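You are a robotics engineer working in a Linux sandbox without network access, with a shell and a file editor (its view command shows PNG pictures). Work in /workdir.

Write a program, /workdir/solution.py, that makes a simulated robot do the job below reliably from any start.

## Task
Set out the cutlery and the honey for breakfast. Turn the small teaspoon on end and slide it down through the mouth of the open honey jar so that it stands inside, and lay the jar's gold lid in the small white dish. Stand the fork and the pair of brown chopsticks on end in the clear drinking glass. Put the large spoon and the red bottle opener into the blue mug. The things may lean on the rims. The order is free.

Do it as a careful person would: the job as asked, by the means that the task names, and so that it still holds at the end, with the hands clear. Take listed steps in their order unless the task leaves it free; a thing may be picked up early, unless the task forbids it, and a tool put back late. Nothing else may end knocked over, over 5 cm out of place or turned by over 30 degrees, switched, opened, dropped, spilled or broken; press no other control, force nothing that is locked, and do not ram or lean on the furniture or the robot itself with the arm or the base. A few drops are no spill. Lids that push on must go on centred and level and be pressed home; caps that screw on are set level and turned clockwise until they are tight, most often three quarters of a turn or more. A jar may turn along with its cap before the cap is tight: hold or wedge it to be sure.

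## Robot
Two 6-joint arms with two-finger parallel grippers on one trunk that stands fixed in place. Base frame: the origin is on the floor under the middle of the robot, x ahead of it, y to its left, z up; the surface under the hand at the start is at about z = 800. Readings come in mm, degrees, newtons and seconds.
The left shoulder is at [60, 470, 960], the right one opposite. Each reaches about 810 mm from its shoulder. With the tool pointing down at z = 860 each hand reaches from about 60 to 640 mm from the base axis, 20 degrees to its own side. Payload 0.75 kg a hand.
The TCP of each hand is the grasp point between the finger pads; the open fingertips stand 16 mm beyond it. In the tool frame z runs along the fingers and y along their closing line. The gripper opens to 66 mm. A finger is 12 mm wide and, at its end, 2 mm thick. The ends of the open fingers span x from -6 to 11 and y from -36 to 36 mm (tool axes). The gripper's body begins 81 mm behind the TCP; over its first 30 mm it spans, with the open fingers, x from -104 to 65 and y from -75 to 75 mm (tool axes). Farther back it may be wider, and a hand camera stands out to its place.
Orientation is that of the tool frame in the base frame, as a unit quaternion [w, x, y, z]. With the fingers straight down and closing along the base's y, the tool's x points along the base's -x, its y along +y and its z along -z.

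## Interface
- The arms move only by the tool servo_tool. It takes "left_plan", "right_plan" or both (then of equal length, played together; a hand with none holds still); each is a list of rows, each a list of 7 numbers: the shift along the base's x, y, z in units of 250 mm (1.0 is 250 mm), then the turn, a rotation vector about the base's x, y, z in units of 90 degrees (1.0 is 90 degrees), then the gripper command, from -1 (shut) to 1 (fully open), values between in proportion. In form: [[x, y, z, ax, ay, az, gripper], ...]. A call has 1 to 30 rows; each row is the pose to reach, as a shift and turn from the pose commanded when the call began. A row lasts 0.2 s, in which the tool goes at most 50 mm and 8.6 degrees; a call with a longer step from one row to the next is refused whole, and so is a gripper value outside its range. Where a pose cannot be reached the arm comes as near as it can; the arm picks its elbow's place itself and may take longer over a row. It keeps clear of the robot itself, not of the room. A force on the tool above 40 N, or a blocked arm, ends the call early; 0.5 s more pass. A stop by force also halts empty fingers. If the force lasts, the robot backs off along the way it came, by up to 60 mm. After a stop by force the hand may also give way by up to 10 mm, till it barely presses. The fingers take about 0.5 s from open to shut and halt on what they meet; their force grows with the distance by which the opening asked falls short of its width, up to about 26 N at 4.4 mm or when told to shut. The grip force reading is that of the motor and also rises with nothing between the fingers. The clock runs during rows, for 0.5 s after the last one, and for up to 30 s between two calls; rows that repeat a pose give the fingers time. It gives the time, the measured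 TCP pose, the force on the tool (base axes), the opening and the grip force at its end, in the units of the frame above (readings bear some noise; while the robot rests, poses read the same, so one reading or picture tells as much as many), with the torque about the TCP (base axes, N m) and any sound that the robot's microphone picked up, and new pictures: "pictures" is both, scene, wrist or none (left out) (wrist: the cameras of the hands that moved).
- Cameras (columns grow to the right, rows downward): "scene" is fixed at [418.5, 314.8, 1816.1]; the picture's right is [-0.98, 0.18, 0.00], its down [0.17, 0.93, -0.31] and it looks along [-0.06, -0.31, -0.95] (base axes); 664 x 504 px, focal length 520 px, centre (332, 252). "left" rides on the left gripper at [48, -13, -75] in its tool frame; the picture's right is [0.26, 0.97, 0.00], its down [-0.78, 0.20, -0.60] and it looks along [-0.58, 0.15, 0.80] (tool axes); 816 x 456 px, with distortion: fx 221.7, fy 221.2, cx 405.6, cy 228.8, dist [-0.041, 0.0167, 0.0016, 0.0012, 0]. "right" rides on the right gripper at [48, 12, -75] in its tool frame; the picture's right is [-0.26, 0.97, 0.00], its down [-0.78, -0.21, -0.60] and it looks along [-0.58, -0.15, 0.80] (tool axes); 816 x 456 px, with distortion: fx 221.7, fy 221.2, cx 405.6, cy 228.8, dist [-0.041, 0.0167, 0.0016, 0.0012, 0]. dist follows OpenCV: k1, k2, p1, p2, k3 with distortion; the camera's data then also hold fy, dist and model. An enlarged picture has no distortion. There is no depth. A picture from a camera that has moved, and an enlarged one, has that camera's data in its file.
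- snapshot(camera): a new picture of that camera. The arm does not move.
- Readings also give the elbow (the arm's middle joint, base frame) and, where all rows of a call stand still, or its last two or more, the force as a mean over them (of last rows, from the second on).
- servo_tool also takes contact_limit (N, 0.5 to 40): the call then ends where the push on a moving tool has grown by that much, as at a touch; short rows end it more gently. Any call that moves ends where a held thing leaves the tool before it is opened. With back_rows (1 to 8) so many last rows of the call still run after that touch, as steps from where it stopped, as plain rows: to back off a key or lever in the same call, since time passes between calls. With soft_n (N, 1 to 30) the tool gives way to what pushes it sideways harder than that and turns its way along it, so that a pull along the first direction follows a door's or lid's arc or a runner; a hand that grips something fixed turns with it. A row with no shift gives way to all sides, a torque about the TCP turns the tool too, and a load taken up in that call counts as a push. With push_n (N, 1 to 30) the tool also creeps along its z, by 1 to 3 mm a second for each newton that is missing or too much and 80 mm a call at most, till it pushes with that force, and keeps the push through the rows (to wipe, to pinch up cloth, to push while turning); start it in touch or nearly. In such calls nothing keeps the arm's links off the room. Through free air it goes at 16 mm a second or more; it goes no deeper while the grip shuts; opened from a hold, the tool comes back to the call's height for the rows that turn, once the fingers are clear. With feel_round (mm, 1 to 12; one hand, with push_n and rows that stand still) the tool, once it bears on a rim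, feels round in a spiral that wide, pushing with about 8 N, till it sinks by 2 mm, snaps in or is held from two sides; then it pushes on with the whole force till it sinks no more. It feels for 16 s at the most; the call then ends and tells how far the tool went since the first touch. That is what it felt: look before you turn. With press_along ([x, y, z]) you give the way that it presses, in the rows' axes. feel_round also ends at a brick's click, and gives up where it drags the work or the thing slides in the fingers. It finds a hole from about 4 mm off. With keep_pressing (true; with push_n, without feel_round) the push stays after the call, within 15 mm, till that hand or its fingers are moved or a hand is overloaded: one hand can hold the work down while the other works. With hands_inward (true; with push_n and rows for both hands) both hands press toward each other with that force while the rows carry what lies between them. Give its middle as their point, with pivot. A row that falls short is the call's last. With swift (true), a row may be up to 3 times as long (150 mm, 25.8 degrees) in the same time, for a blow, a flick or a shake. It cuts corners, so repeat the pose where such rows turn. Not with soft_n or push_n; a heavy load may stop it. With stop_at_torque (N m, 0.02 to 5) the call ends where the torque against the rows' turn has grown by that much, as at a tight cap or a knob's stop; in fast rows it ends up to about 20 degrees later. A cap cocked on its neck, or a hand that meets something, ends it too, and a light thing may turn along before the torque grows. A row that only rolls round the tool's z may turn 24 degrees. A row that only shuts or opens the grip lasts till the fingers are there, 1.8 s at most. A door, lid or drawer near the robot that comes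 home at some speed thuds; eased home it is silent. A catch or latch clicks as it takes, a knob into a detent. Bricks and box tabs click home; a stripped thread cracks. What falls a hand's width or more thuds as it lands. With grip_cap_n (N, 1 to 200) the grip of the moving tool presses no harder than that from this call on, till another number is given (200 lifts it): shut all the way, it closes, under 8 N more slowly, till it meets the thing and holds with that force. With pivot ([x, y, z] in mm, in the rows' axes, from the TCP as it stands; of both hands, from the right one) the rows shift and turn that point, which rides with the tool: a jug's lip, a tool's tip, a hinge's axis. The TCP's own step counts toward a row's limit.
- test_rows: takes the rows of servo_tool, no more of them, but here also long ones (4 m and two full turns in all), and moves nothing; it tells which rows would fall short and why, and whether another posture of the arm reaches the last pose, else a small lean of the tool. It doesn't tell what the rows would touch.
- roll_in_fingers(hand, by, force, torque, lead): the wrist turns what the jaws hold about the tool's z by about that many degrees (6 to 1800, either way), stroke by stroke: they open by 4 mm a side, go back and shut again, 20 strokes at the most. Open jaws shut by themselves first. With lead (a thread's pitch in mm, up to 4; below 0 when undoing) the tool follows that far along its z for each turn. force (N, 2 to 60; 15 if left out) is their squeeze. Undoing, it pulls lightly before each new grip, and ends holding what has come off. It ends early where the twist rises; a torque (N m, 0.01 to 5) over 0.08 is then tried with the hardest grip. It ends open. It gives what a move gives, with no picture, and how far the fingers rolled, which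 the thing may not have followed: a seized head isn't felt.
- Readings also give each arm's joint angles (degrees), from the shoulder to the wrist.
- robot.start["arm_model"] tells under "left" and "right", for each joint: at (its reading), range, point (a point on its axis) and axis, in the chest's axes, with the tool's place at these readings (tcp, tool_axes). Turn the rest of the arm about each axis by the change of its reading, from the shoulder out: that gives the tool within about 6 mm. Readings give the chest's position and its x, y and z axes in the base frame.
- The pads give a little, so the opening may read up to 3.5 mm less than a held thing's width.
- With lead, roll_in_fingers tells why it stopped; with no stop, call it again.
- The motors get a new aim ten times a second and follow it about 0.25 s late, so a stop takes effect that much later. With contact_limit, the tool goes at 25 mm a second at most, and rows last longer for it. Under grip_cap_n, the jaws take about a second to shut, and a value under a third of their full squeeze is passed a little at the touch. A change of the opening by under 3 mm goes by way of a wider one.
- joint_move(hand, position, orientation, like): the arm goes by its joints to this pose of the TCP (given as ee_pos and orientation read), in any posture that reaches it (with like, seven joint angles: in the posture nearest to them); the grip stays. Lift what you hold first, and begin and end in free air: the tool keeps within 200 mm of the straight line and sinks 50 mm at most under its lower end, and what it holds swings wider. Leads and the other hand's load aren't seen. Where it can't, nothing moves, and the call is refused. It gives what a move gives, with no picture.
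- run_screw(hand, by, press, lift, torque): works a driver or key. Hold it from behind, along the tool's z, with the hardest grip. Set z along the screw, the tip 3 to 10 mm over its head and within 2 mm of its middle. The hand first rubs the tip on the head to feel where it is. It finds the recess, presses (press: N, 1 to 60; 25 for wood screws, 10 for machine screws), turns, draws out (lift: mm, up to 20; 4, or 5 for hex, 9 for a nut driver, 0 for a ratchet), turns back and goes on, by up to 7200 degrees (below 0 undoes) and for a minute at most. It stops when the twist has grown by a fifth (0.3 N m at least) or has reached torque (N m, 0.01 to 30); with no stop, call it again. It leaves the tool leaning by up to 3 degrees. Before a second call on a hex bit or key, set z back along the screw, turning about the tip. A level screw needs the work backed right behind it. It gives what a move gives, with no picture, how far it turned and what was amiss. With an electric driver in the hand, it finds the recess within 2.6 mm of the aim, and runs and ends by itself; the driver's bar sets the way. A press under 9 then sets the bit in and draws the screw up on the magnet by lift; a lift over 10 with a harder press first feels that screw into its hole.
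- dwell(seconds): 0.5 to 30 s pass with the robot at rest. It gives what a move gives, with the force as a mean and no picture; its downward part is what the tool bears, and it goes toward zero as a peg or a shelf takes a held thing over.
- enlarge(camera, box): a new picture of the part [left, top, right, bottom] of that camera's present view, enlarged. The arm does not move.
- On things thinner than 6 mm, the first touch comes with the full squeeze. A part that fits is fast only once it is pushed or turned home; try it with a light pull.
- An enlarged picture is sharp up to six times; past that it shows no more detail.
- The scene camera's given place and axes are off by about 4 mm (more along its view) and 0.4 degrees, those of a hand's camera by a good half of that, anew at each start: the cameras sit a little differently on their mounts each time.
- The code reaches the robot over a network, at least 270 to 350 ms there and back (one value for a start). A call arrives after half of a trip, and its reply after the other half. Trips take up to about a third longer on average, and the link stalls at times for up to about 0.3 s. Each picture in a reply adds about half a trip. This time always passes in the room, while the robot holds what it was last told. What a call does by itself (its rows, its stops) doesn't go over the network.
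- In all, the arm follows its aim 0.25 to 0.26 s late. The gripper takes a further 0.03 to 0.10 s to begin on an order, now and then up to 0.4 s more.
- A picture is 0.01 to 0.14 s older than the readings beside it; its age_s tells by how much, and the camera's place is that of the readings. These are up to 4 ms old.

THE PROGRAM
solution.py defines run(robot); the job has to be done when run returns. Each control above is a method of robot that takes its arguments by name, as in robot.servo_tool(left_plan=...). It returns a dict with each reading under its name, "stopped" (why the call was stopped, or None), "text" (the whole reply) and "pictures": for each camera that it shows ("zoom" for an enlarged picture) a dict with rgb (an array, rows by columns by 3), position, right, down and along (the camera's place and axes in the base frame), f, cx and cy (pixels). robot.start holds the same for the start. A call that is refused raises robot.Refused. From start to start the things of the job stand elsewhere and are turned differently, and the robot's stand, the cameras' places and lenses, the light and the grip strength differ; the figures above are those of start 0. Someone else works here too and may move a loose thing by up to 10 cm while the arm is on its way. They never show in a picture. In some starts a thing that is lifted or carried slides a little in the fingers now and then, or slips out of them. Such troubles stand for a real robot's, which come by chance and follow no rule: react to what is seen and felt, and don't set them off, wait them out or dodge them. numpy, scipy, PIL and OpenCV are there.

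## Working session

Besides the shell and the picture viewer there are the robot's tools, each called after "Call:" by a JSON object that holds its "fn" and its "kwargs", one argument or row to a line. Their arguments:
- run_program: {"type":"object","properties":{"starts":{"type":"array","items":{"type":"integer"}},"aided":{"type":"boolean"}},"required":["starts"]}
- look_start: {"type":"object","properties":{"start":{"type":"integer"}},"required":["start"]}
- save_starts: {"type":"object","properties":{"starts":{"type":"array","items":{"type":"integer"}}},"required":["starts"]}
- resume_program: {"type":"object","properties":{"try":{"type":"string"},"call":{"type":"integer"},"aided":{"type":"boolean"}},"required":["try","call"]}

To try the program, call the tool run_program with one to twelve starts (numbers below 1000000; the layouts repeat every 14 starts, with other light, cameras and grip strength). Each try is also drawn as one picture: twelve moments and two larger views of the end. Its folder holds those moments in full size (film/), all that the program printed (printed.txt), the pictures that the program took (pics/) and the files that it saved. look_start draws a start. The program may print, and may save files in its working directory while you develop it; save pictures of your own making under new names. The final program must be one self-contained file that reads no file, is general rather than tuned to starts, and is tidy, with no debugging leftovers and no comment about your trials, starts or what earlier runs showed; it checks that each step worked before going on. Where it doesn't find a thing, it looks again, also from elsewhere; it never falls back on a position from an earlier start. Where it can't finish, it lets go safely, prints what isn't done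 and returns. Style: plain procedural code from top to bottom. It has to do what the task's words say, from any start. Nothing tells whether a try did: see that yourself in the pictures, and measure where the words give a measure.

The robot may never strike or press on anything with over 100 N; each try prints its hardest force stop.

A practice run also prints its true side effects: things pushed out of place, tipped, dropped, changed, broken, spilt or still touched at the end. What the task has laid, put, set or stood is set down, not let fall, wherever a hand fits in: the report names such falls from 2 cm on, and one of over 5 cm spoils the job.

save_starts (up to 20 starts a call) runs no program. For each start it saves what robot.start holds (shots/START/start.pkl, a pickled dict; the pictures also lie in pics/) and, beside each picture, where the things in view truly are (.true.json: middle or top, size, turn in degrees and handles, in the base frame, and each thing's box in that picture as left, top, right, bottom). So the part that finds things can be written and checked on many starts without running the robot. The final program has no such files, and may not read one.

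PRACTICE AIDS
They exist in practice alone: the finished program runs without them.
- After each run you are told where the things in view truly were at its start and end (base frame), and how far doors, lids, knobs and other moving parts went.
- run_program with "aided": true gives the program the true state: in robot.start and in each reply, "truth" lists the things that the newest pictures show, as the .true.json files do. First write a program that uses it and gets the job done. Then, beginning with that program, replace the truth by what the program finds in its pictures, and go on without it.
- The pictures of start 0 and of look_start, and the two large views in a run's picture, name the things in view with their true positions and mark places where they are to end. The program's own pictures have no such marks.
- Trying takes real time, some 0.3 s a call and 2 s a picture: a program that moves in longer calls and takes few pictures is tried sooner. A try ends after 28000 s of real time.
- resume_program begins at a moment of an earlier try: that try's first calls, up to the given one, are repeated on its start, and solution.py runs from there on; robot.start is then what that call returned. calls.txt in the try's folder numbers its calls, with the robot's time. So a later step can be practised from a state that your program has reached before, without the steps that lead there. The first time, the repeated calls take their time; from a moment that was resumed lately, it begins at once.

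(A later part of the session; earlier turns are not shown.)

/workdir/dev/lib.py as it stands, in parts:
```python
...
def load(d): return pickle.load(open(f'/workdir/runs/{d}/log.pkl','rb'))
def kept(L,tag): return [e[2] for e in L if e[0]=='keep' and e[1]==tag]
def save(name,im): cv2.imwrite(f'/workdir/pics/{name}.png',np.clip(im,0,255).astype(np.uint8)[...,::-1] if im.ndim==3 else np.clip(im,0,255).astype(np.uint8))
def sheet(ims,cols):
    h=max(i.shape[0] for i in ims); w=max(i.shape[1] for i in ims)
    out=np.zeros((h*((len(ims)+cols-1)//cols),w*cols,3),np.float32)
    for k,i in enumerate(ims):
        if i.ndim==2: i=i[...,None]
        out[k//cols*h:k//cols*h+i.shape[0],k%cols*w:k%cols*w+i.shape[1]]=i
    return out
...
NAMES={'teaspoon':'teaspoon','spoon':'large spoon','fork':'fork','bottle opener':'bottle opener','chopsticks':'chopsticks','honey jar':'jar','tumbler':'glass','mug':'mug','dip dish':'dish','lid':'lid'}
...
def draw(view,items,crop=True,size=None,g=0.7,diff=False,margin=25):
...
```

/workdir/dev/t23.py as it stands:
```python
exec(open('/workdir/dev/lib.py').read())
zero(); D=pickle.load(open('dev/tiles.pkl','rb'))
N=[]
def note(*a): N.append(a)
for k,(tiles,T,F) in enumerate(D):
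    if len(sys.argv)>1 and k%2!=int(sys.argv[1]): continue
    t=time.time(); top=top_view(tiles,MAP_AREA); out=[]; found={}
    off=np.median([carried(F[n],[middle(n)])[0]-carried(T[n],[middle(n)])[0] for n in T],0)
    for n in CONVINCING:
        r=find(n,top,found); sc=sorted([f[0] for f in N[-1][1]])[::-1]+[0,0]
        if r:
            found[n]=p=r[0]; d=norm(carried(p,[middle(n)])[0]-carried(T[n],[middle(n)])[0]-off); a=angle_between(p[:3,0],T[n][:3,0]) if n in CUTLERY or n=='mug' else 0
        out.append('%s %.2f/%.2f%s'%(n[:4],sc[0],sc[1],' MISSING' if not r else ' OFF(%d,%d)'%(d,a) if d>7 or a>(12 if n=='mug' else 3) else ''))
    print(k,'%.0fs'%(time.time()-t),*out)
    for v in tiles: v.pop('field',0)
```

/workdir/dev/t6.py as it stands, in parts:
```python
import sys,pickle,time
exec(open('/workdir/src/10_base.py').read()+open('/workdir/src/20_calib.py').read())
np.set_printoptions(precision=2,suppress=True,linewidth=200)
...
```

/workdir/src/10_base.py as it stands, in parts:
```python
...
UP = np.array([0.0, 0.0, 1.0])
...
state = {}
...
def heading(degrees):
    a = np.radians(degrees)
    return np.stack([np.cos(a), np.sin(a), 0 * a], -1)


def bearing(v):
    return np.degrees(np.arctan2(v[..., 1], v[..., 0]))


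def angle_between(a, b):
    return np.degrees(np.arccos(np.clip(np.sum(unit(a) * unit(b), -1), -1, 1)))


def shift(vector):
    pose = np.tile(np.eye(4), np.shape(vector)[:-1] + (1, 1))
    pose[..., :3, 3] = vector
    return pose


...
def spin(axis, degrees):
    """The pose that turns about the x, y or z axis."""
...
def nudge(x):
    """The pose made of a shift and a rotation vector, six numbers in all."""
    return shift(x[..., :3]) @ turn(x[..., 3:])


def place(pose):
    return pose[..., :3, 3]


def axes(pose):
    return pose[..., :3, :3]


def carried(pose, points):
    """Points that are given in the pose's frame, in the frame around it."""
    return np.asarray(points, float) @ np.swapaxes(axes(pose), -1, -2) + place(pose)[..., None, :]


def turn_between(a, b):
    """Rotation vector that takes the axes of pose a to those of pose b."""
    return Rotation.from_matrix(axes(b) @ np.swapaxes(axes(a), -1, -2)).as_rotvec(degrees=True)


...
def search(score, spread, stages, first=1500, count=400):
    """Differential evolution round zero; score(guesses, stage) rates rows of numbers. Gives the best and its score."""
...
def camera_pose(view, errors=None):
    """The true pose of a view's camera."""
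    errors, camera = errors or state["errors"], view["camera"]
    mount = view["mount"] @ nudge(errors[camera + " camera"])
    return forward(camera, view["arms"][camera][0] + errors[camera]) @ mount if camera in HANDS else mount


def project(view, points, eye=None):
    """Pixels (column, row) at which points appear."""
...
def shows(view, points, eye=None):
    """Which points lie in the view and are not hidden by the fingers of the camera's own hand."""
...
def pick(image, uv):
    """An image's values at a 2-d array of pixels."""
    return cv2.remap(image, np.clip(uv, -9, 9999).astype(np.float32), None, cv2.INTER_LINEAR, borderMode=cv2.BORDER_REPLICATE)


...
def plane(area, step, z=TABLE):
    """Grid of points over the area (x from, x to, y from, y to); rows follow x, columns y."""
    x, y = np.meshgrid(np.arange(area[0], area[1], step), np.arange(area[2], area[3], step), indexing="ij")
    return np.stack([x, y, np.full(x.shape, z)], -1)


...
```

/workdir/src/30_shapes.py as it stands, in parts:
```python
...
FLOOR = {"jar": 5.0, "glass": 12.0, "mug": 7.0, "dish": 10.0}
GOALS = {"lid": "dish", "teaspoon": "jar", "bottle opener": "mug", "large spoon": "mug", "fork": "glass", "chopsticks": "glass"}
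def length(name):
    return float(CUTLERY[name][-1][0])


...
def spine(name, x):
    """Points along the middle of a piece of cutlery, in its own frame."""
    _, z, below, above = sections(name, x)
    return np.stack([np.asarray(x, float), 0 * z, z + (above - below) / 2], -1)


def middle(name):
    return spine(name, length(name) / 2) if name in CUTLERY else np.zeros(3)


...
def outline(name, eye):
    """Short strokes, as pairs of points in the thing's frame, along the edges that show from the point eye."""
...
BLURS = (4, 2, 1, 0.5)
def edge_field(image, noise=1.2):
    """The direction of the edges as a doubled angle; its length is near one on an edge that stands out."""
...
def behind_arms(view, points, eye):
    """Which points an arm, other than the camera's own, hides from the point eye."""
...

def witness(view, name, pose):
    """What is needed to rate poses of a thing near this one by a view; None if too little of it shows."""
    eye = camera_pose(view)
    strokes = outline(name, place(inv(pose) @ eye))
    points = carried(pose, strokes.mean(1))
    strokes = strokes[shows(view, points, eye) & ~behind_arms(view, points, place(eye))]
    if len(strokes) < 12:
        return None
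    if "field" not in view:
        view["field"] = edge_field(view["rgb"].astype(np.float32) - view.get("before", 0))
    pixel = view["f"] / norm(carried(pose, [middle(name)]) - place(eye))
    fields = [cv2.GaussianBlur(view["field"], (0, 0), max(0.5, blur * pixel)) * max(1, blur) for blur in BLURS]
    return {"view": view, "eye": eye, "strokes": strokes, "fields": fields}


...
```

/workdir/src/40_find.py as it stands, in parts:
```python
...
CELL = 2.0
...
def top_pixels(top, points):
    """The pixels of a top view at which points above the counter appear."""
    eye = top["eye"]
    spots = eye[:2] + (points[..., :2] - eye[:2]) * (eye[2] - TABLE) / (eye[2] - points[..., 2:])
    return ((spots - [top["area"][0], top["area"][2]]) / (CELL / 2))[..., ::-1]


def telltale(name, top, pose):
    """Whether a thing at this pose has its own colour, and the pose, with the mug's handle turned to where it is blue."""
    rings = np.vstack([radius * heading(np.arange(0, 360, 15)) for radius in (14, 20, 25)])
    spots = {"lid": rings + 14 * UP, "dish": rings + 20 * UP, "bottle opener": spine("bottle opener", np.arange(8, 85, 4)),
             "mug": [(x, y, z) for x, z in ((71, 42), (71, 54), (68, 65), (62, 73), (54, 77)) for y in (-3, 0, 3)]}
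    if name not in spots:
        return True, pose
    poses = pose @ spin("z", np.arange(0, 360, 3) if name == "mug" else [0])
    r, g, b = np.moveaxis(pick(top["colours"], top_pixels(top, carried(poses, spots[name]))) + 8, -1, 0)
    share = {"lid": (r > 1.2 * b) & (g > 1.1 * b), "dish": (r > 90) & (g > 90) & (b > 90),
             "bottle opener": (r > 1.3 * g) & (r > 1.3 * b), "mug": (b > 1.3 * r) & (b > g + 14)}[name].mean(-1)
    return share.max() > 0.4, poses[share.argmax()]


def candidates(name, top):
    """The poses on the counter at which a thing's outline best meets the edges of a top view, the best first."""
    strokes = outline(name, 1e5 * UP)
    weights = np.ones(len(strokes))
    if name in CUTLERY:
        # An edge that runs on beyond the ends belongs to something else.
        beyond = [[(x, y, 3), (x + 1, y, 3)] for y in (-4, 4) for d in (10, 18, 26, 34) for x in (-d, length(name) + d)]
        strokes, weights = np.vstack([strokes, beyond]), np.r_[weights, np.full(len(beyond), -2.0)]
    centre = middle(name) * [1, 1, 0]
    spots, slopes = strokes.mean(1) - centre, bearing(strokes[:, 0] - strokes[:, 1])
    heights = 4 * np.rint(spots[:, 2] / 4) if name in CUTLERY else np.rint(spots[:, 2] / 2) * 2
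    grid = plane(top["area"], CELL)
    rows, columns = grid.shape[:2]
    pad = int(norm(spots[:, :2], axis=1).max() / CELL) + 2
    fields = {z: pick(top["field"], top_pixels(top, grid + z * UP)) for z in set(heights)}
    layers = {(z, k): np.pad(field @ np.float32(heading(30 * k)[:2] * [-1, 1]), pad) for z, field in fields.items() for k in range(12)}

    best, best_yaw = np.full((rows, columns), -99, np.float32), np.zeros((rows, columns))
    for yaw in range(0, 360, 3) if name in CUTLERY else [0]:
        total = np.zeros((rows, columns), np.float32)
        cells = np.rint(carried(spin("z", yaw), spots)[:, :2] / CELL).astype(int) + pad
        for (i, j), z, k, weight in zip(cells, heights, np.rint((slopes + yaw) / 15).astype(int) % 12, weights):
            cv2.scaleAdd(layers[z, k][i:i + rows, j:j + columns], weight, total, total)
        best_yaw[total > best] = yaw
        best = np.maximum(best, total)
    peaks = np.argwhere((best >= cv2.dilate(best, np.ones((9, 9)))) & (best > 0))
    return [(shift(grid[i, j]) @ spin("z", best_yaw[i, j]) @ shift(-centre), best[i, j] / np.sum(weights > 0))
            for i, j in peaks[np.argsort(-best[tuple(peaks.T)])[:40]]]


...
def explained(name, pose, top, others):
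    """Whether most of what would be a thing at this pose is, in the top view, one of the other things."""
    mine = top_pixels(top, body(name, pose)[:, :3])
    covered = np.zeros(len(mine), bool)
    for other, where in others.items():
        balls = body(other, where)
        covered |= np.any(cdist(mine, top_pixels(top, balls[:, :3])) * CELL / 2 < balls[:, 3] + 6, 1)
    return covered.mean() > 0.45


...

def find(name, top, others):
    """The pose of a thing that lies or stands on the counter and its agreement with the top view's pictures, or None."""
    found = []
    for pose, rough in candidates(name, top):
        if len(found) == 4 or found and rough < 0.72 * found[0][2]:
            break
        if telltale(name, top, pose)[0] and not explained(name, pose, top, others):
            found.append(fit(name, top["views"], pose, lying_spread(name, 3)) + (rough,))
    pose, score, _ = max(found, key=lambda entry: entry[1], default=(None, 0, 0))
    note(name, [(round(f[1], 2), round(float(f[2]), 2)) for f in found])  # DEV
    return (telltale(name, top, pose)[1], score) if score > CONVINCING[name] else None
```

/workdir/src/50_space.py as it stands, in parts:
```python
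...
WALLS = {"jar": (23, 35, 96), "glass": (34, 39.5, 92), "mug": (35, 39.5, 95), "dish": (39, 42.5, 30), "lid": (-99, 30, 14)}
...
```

View /workdir/pics/a.png

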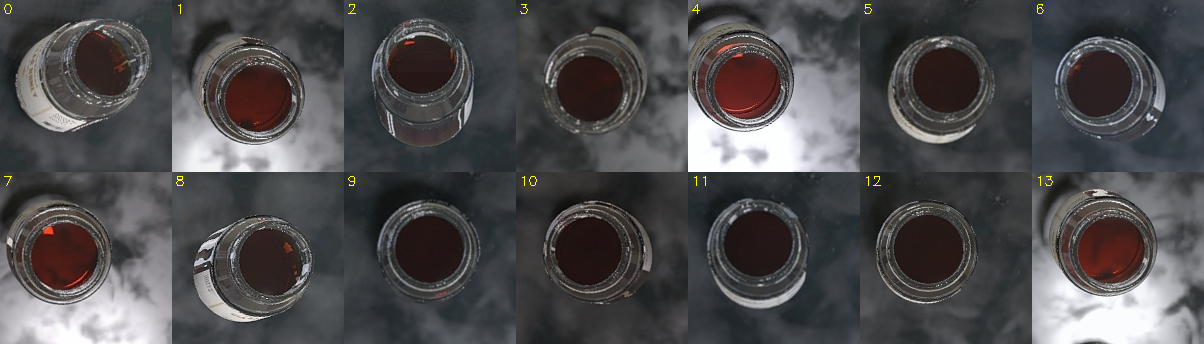

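```bash
cd /workdir; python3 - <<'EOF'
s=open('src/40_find.py').read()
a=s.index('def telltale('); b=s.index('def candidates(')
s=s[:a]+'''def telltale(name, top, pose):
    """Whether a thing at this pose has its own colour, and the pose, with the mug's handle turned to where it is blue."""
    rings = np.vstack([radius * heading(np.arange(0, 360, 15)) for radius in (14, 20, 25)])
    spots = {"lid": rings + 14 * UP, "dish": rings + 20 * UP, "jar": rings / 2 + 88 * UP,
             "bottle opener": spine("bottle opener", np.arange(8, 85, 4)),
             "mug": [(x, y, z) for x, z in ((71, 42), (71, 54), (68, 65), (62, 73), (54, 77)) for y in (-3, 0, 3)]}
    if name not in spots:
        return True, pose
    poses = pose @ spin("z", np.arange(0, 360, 3) if name == "mug" else [0])
    r, g, b = np.moveaxis(pick(top["colours"], top_pixels(top, carried(poses, spots[name]))) + 3, -1, 0)
    gold, white = (r > 1.2 * b) & (g > 1.1 * b), (r > 85) & (g > 85) & (b > 85)
    red, blue = (r > 1.22 * g) & (r > 1.22 * b), (b > 1.3 * r) & (b > g + 14)
    share = {"lid": gold, "dish": white, "jar": red, "bottle opener": red, "mug": blue}[name].mean(-1)
    return share.max() > 0.4, poses[share.argmax()]


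'''+s[b:]
s=s.replace('''def candidates(name, top):
    """The poses on the counter at which a thing's outline best meets the edges of a top view, the best first."""''','''def candidates(name, top, area):
    """The poses in an area at which a thing's outline best meets the edges of a top view, the best first."""''')
s=s.replace('''    grid = plane(top["area"], CELL)
    rows, columns = grid.shape[:2]
    pad = int(norm(spots[:, :2], axis=1).max() / CELL) + 2
''','''    pad = int(norm(spots[:, :2], axis=1).max() / CELL) + 2
    grid = plane(np.add(area, pad * CELL * np.array([-1, 1, -1, 1])), CELL)
    rows, columns = np.array(grid.shape[:2]) - 2 * pad
''')
s=s.replace('''np.pad(field @ np.float32(heading(30 * k)[:2] * [-1, 1]), pad) for''','''field @ np.float32(heading(30 * k)[:2] * [-1, 1]) for''')
s=s.replace('shift(grid[i, j]) @','shift(grid[i + pad, j + pad]) @')
s=s.replace('def find(name, top, others):','def find(name, top, area, others):').replace('in candidates(name, top):','in candidates(name, top, area):')
s=s.replace('''balls[:, 3] + 6, 1)''','''balls[:, 3] + 4, 1)''')
s+='''

def standing(name, end, views, pose):
    """The pose in which a piece, with that end down, leans in its vessel, and its agreement with the views."""
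    vessel = GOALS[name]
    centre, (inner, _, height) = place(state["things"][vessel]), WALLS[vessel]
    foot, shaft = spine(name, np.array([length(name), length(name) - 95] if end == 1 else [0, 95]))
    along_x = spin("y", np.degrees(np.arctan2(*(shaft - foot)[[2, 0]]))) @ shift(-foot)

    def poses(numbers):
        azimuth, roll, out, aside, lift, slack = numbers.T
        low = np.stack([np.clip(out - 12, -inner, 10), np.clip(aside, -25, 25), FLOOR[vessel] + np.abs(lift)], -1)
        way = np.stack([inner - 2 - np.abs(slack), 0 * slack, height + 0 * slack], -1) - low
        return (shift(centre) @ spin("z", azimuth) @ shift(low) @ spin("z", bearing(way))
                @ spin("y", angle_between(way, UP) - 90) @ spin("x", roll) @ along_x)

    def score(guesses, level):
        return rate(witnesses, poses(start + guesses), level) - 0.004 * np.sum(((start + guesses)[:, 2:] / spread[2:]) ** 2, -1)

    start, spread = np.zeros(6), np.array([180, 180, 12, 8, 6, 5.0])
    witnesses = witnesses_of(views, name, pose)
    if not witnesses:
        return pose, 0.0
    start = search(score, spread, (0, 0, 0, 0, 1, 1, 1, 1, 2, 2, 2, 2), 8000, 1000)[0]
    return fit(name, views, poses(start[None])[0], [2, 2, 3, 2, 2, 6])
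'''
open('src/40_find.py','w').write(s)
s=open('src/30_shapes.py').read()
a=s.index('def witness(')
s=s[:a]+'''def witnesses_of(views, name, pose):
    """From each view that shows enough of a thing at this pose, what is needed to rate poses near it."""
    witnesses = []
    for view in views:
        eye = camera_pose(view)
        strokes = outline(name, place(inv(pose) @ eye))
        points = carried(pose, strokes.mean(1))
        strokes = strokes[shows(view, points, eye) & ~behind_arms(view, points, place(eye))]
        if len(strokes) < 12:
            continue
        if "field" not in view:
            view["field"] = edge_field(view["rgb"].astype(np.float32) - view.get("before", 0))
        pixel = view["f"] / norm(carried(pose, [middle(name)]) - place(eye))
        fields = [cv2.GaussianBlur(view["field"], (0, 0), max(0.5, blur * pixel)) * max(1, blur) for blur in BLURS]
        witnesses.append({"view": view, "eye": eye, "strokes": strokes, "fields": fields})
    return witnesses


def rate(witnesses, poses, level):
    """How well the outline at each pose lies on the views' edges, at one of the blurs."""
    agreements = []
    for seen in witnesses:
        ends = project(seen["view"], carried(poses, seen["strokes"].reshape(-1, 3)), seen["eye"])
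        a, b = ends[:, 0::2], ends[:, 1::2]
        dx, dy = np.moveaxis(b - a, -1, 0)
        field = pick(seen["fields"][level], (a + b) / 2)
        agreements.append((field[..., 0] * (dx * dx - dy * dy) + field[..., 1] * 2 * dx * dy) / (dx * dx + dy * dy + 0.1))
    return np.hstack(agreements).mean(-1)


def fit(name, views, pose, spread, frame=None):
    """The pose near the given one at which a thing fits the views best, and the mean agreement there.

    spread gives the likely shifts and turns in the axes of frame, or about the thing's middle in the base's axes.
    """
    frame = shift(carried(pose, [middle(name)])[0]) if frame is None else frame
    spread = np.array(spread, float)
    witnesses = witnesses_of(views, name, pose)
    if not witnesses:
        return pose, 0.0

    def score(guesses, level):
        return (rate(witnesses, frame @ nudge(guesses) @ inv(frame) @ pose, level)
                - 0.004 * np.sum((guesses / (spread + 1e-6)) ** 2, -1))

    best = frame @ nudge(search(score, spread, (0, 0, 1, 1, 1, 2, 2, 2, 3, 3, 3, 3))[0]) @ inv(frame) @ pose
    return best, float(rate(witnesses, best[None], 3)[0])
'''
open('src/30_shapes.py','w').write(s)
s=open('src/10_base.py').read()
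s=s.replace('''    """An image's values at a 2-d array of pixels."""
    return cv2.remap(image, np.clip(uv, -9, 9999).astype(np.float32), None, cv2.INTER_LINEAR, borderMode=cv2.BORDER_REPLICATE)''','''    """An image's values at a 2-d array of pixels; zero outside it."""
    return cv2.remap(image, np.clip(uv, -9, 9999).astype(np.float32), None, cv2.INTER_LINEAR)''')
open('src/10_base.py','w').write(s)
EOF
sed -i 's/r=find(n,top,found)/r=find(n,top,MAP_AREA,found)/' dev/t23.py
cat > dev/t26.py <<'EOF'
exec(open('/workdir/dev/lib.py').read())
def registered(view,vessel):
    eye=camera_pose(view); pose=state['things'][vessel]
    seen,s=fit(vessel,[dict({k:v for k,v in view.items() if k not in('before','field')},rgb=view['before'])],pose,[0,0,0,0.6,0.6,0],eye)
    return dict(view,mount=view['mount']@inv(eye)@pose@inv(seen)@eye),s,turn_between(pose,seen)
ims=[]
for d in ('006_start0','006_start1'):
    L=load(d); state['errors']=kept(L,'errors')[-1]
    for name,views,pose,vp,hold,truth in kept(L,'left'):
        if name=='lid': continue
        state['things']={GOALS[name]:vp}
        v,rs,r=registered(views[0],GOALS[name]); views=[v,views[1]]
        t=time.time(); S,s=standing(name,hold['end'],views,pose); t=time.time()-t
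        c=[x['centre'] for x in truth if NAMES.get(x['name'])==name and 'centre' in x][0]
        none=standing(name,hold['end'],[{k:w for k,w in dict(v,rgb=v['before']).items() if k not in('before','field')} for v in views],pose)[1]
        print(name,'reg %.2f'%rs,r,'%.2f none %.2f %.1fs'%(s,none,t),carried(S,[middle(name)])[0]-c,'lean %.0f'%angle_between(hold['end']*S[:3,0],-UP))
        ims+=[draw(v,[(name,S,(0,255,0))],size=(260,260),margin=40) for v in views]
    del L
save('a',sheet(ims,6))
EOF
OMP_NUM_THREADS=1 python3 dev/t26.py
```

```text
teaspoon reg 0.25 [-0.4 -0.1  0.2] 0.04 none 0.09 2.0s [82.4 15.7 64.1] lean 26
bottle opener reg 0.58 [-0.1  0.1 -0. ] 0.22 none 0.15 2.0s [-1.6 -4.9  0.1] lean 28
large spoon reg 0.55 [-0.2 -0.2  0.2] 0.18 none 0.21 1.7s [29.6 15.2 16.2] lean 16
fork reg 0.27 [-0.3  0.6 -0.1] 0.33 none 0.10 2.1s [-4.  -2.5  3.7] lean 44
chopsticks reg 0.33 [-0.  0. -0.] 0.32 none 0.18 1.9s [-4.3 -2.5  0.9] lean 36
teaspoon reg 0.23 [-0.1 -0.1  0.2] 0.15 none 0.11 1.8s [-2.5 -2.8 -0.6] lean 14
bottle opener reg 0.52 [ 0.1  0.  -0.1] 0.18 none 0.11 1.9s [ 1.3 -1.5 -2.2] lean 30
large spoon reg 0.41 [ 0.3  0.9 -0.5] 0.15 none 0.19 1.6s [48.5 22.2 20. ] lean 8
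fork reg 0.22 [-0.1 -0.  -0.1] 0.27 none 0.12 2.2s [-2.7  0.5  0.3] lean 35
chopsticks reg 0.22 [ 0.1  0.  -0. ] 0.27 none 0.12 2.1s [1.1 2.  1. ] lean 37
```

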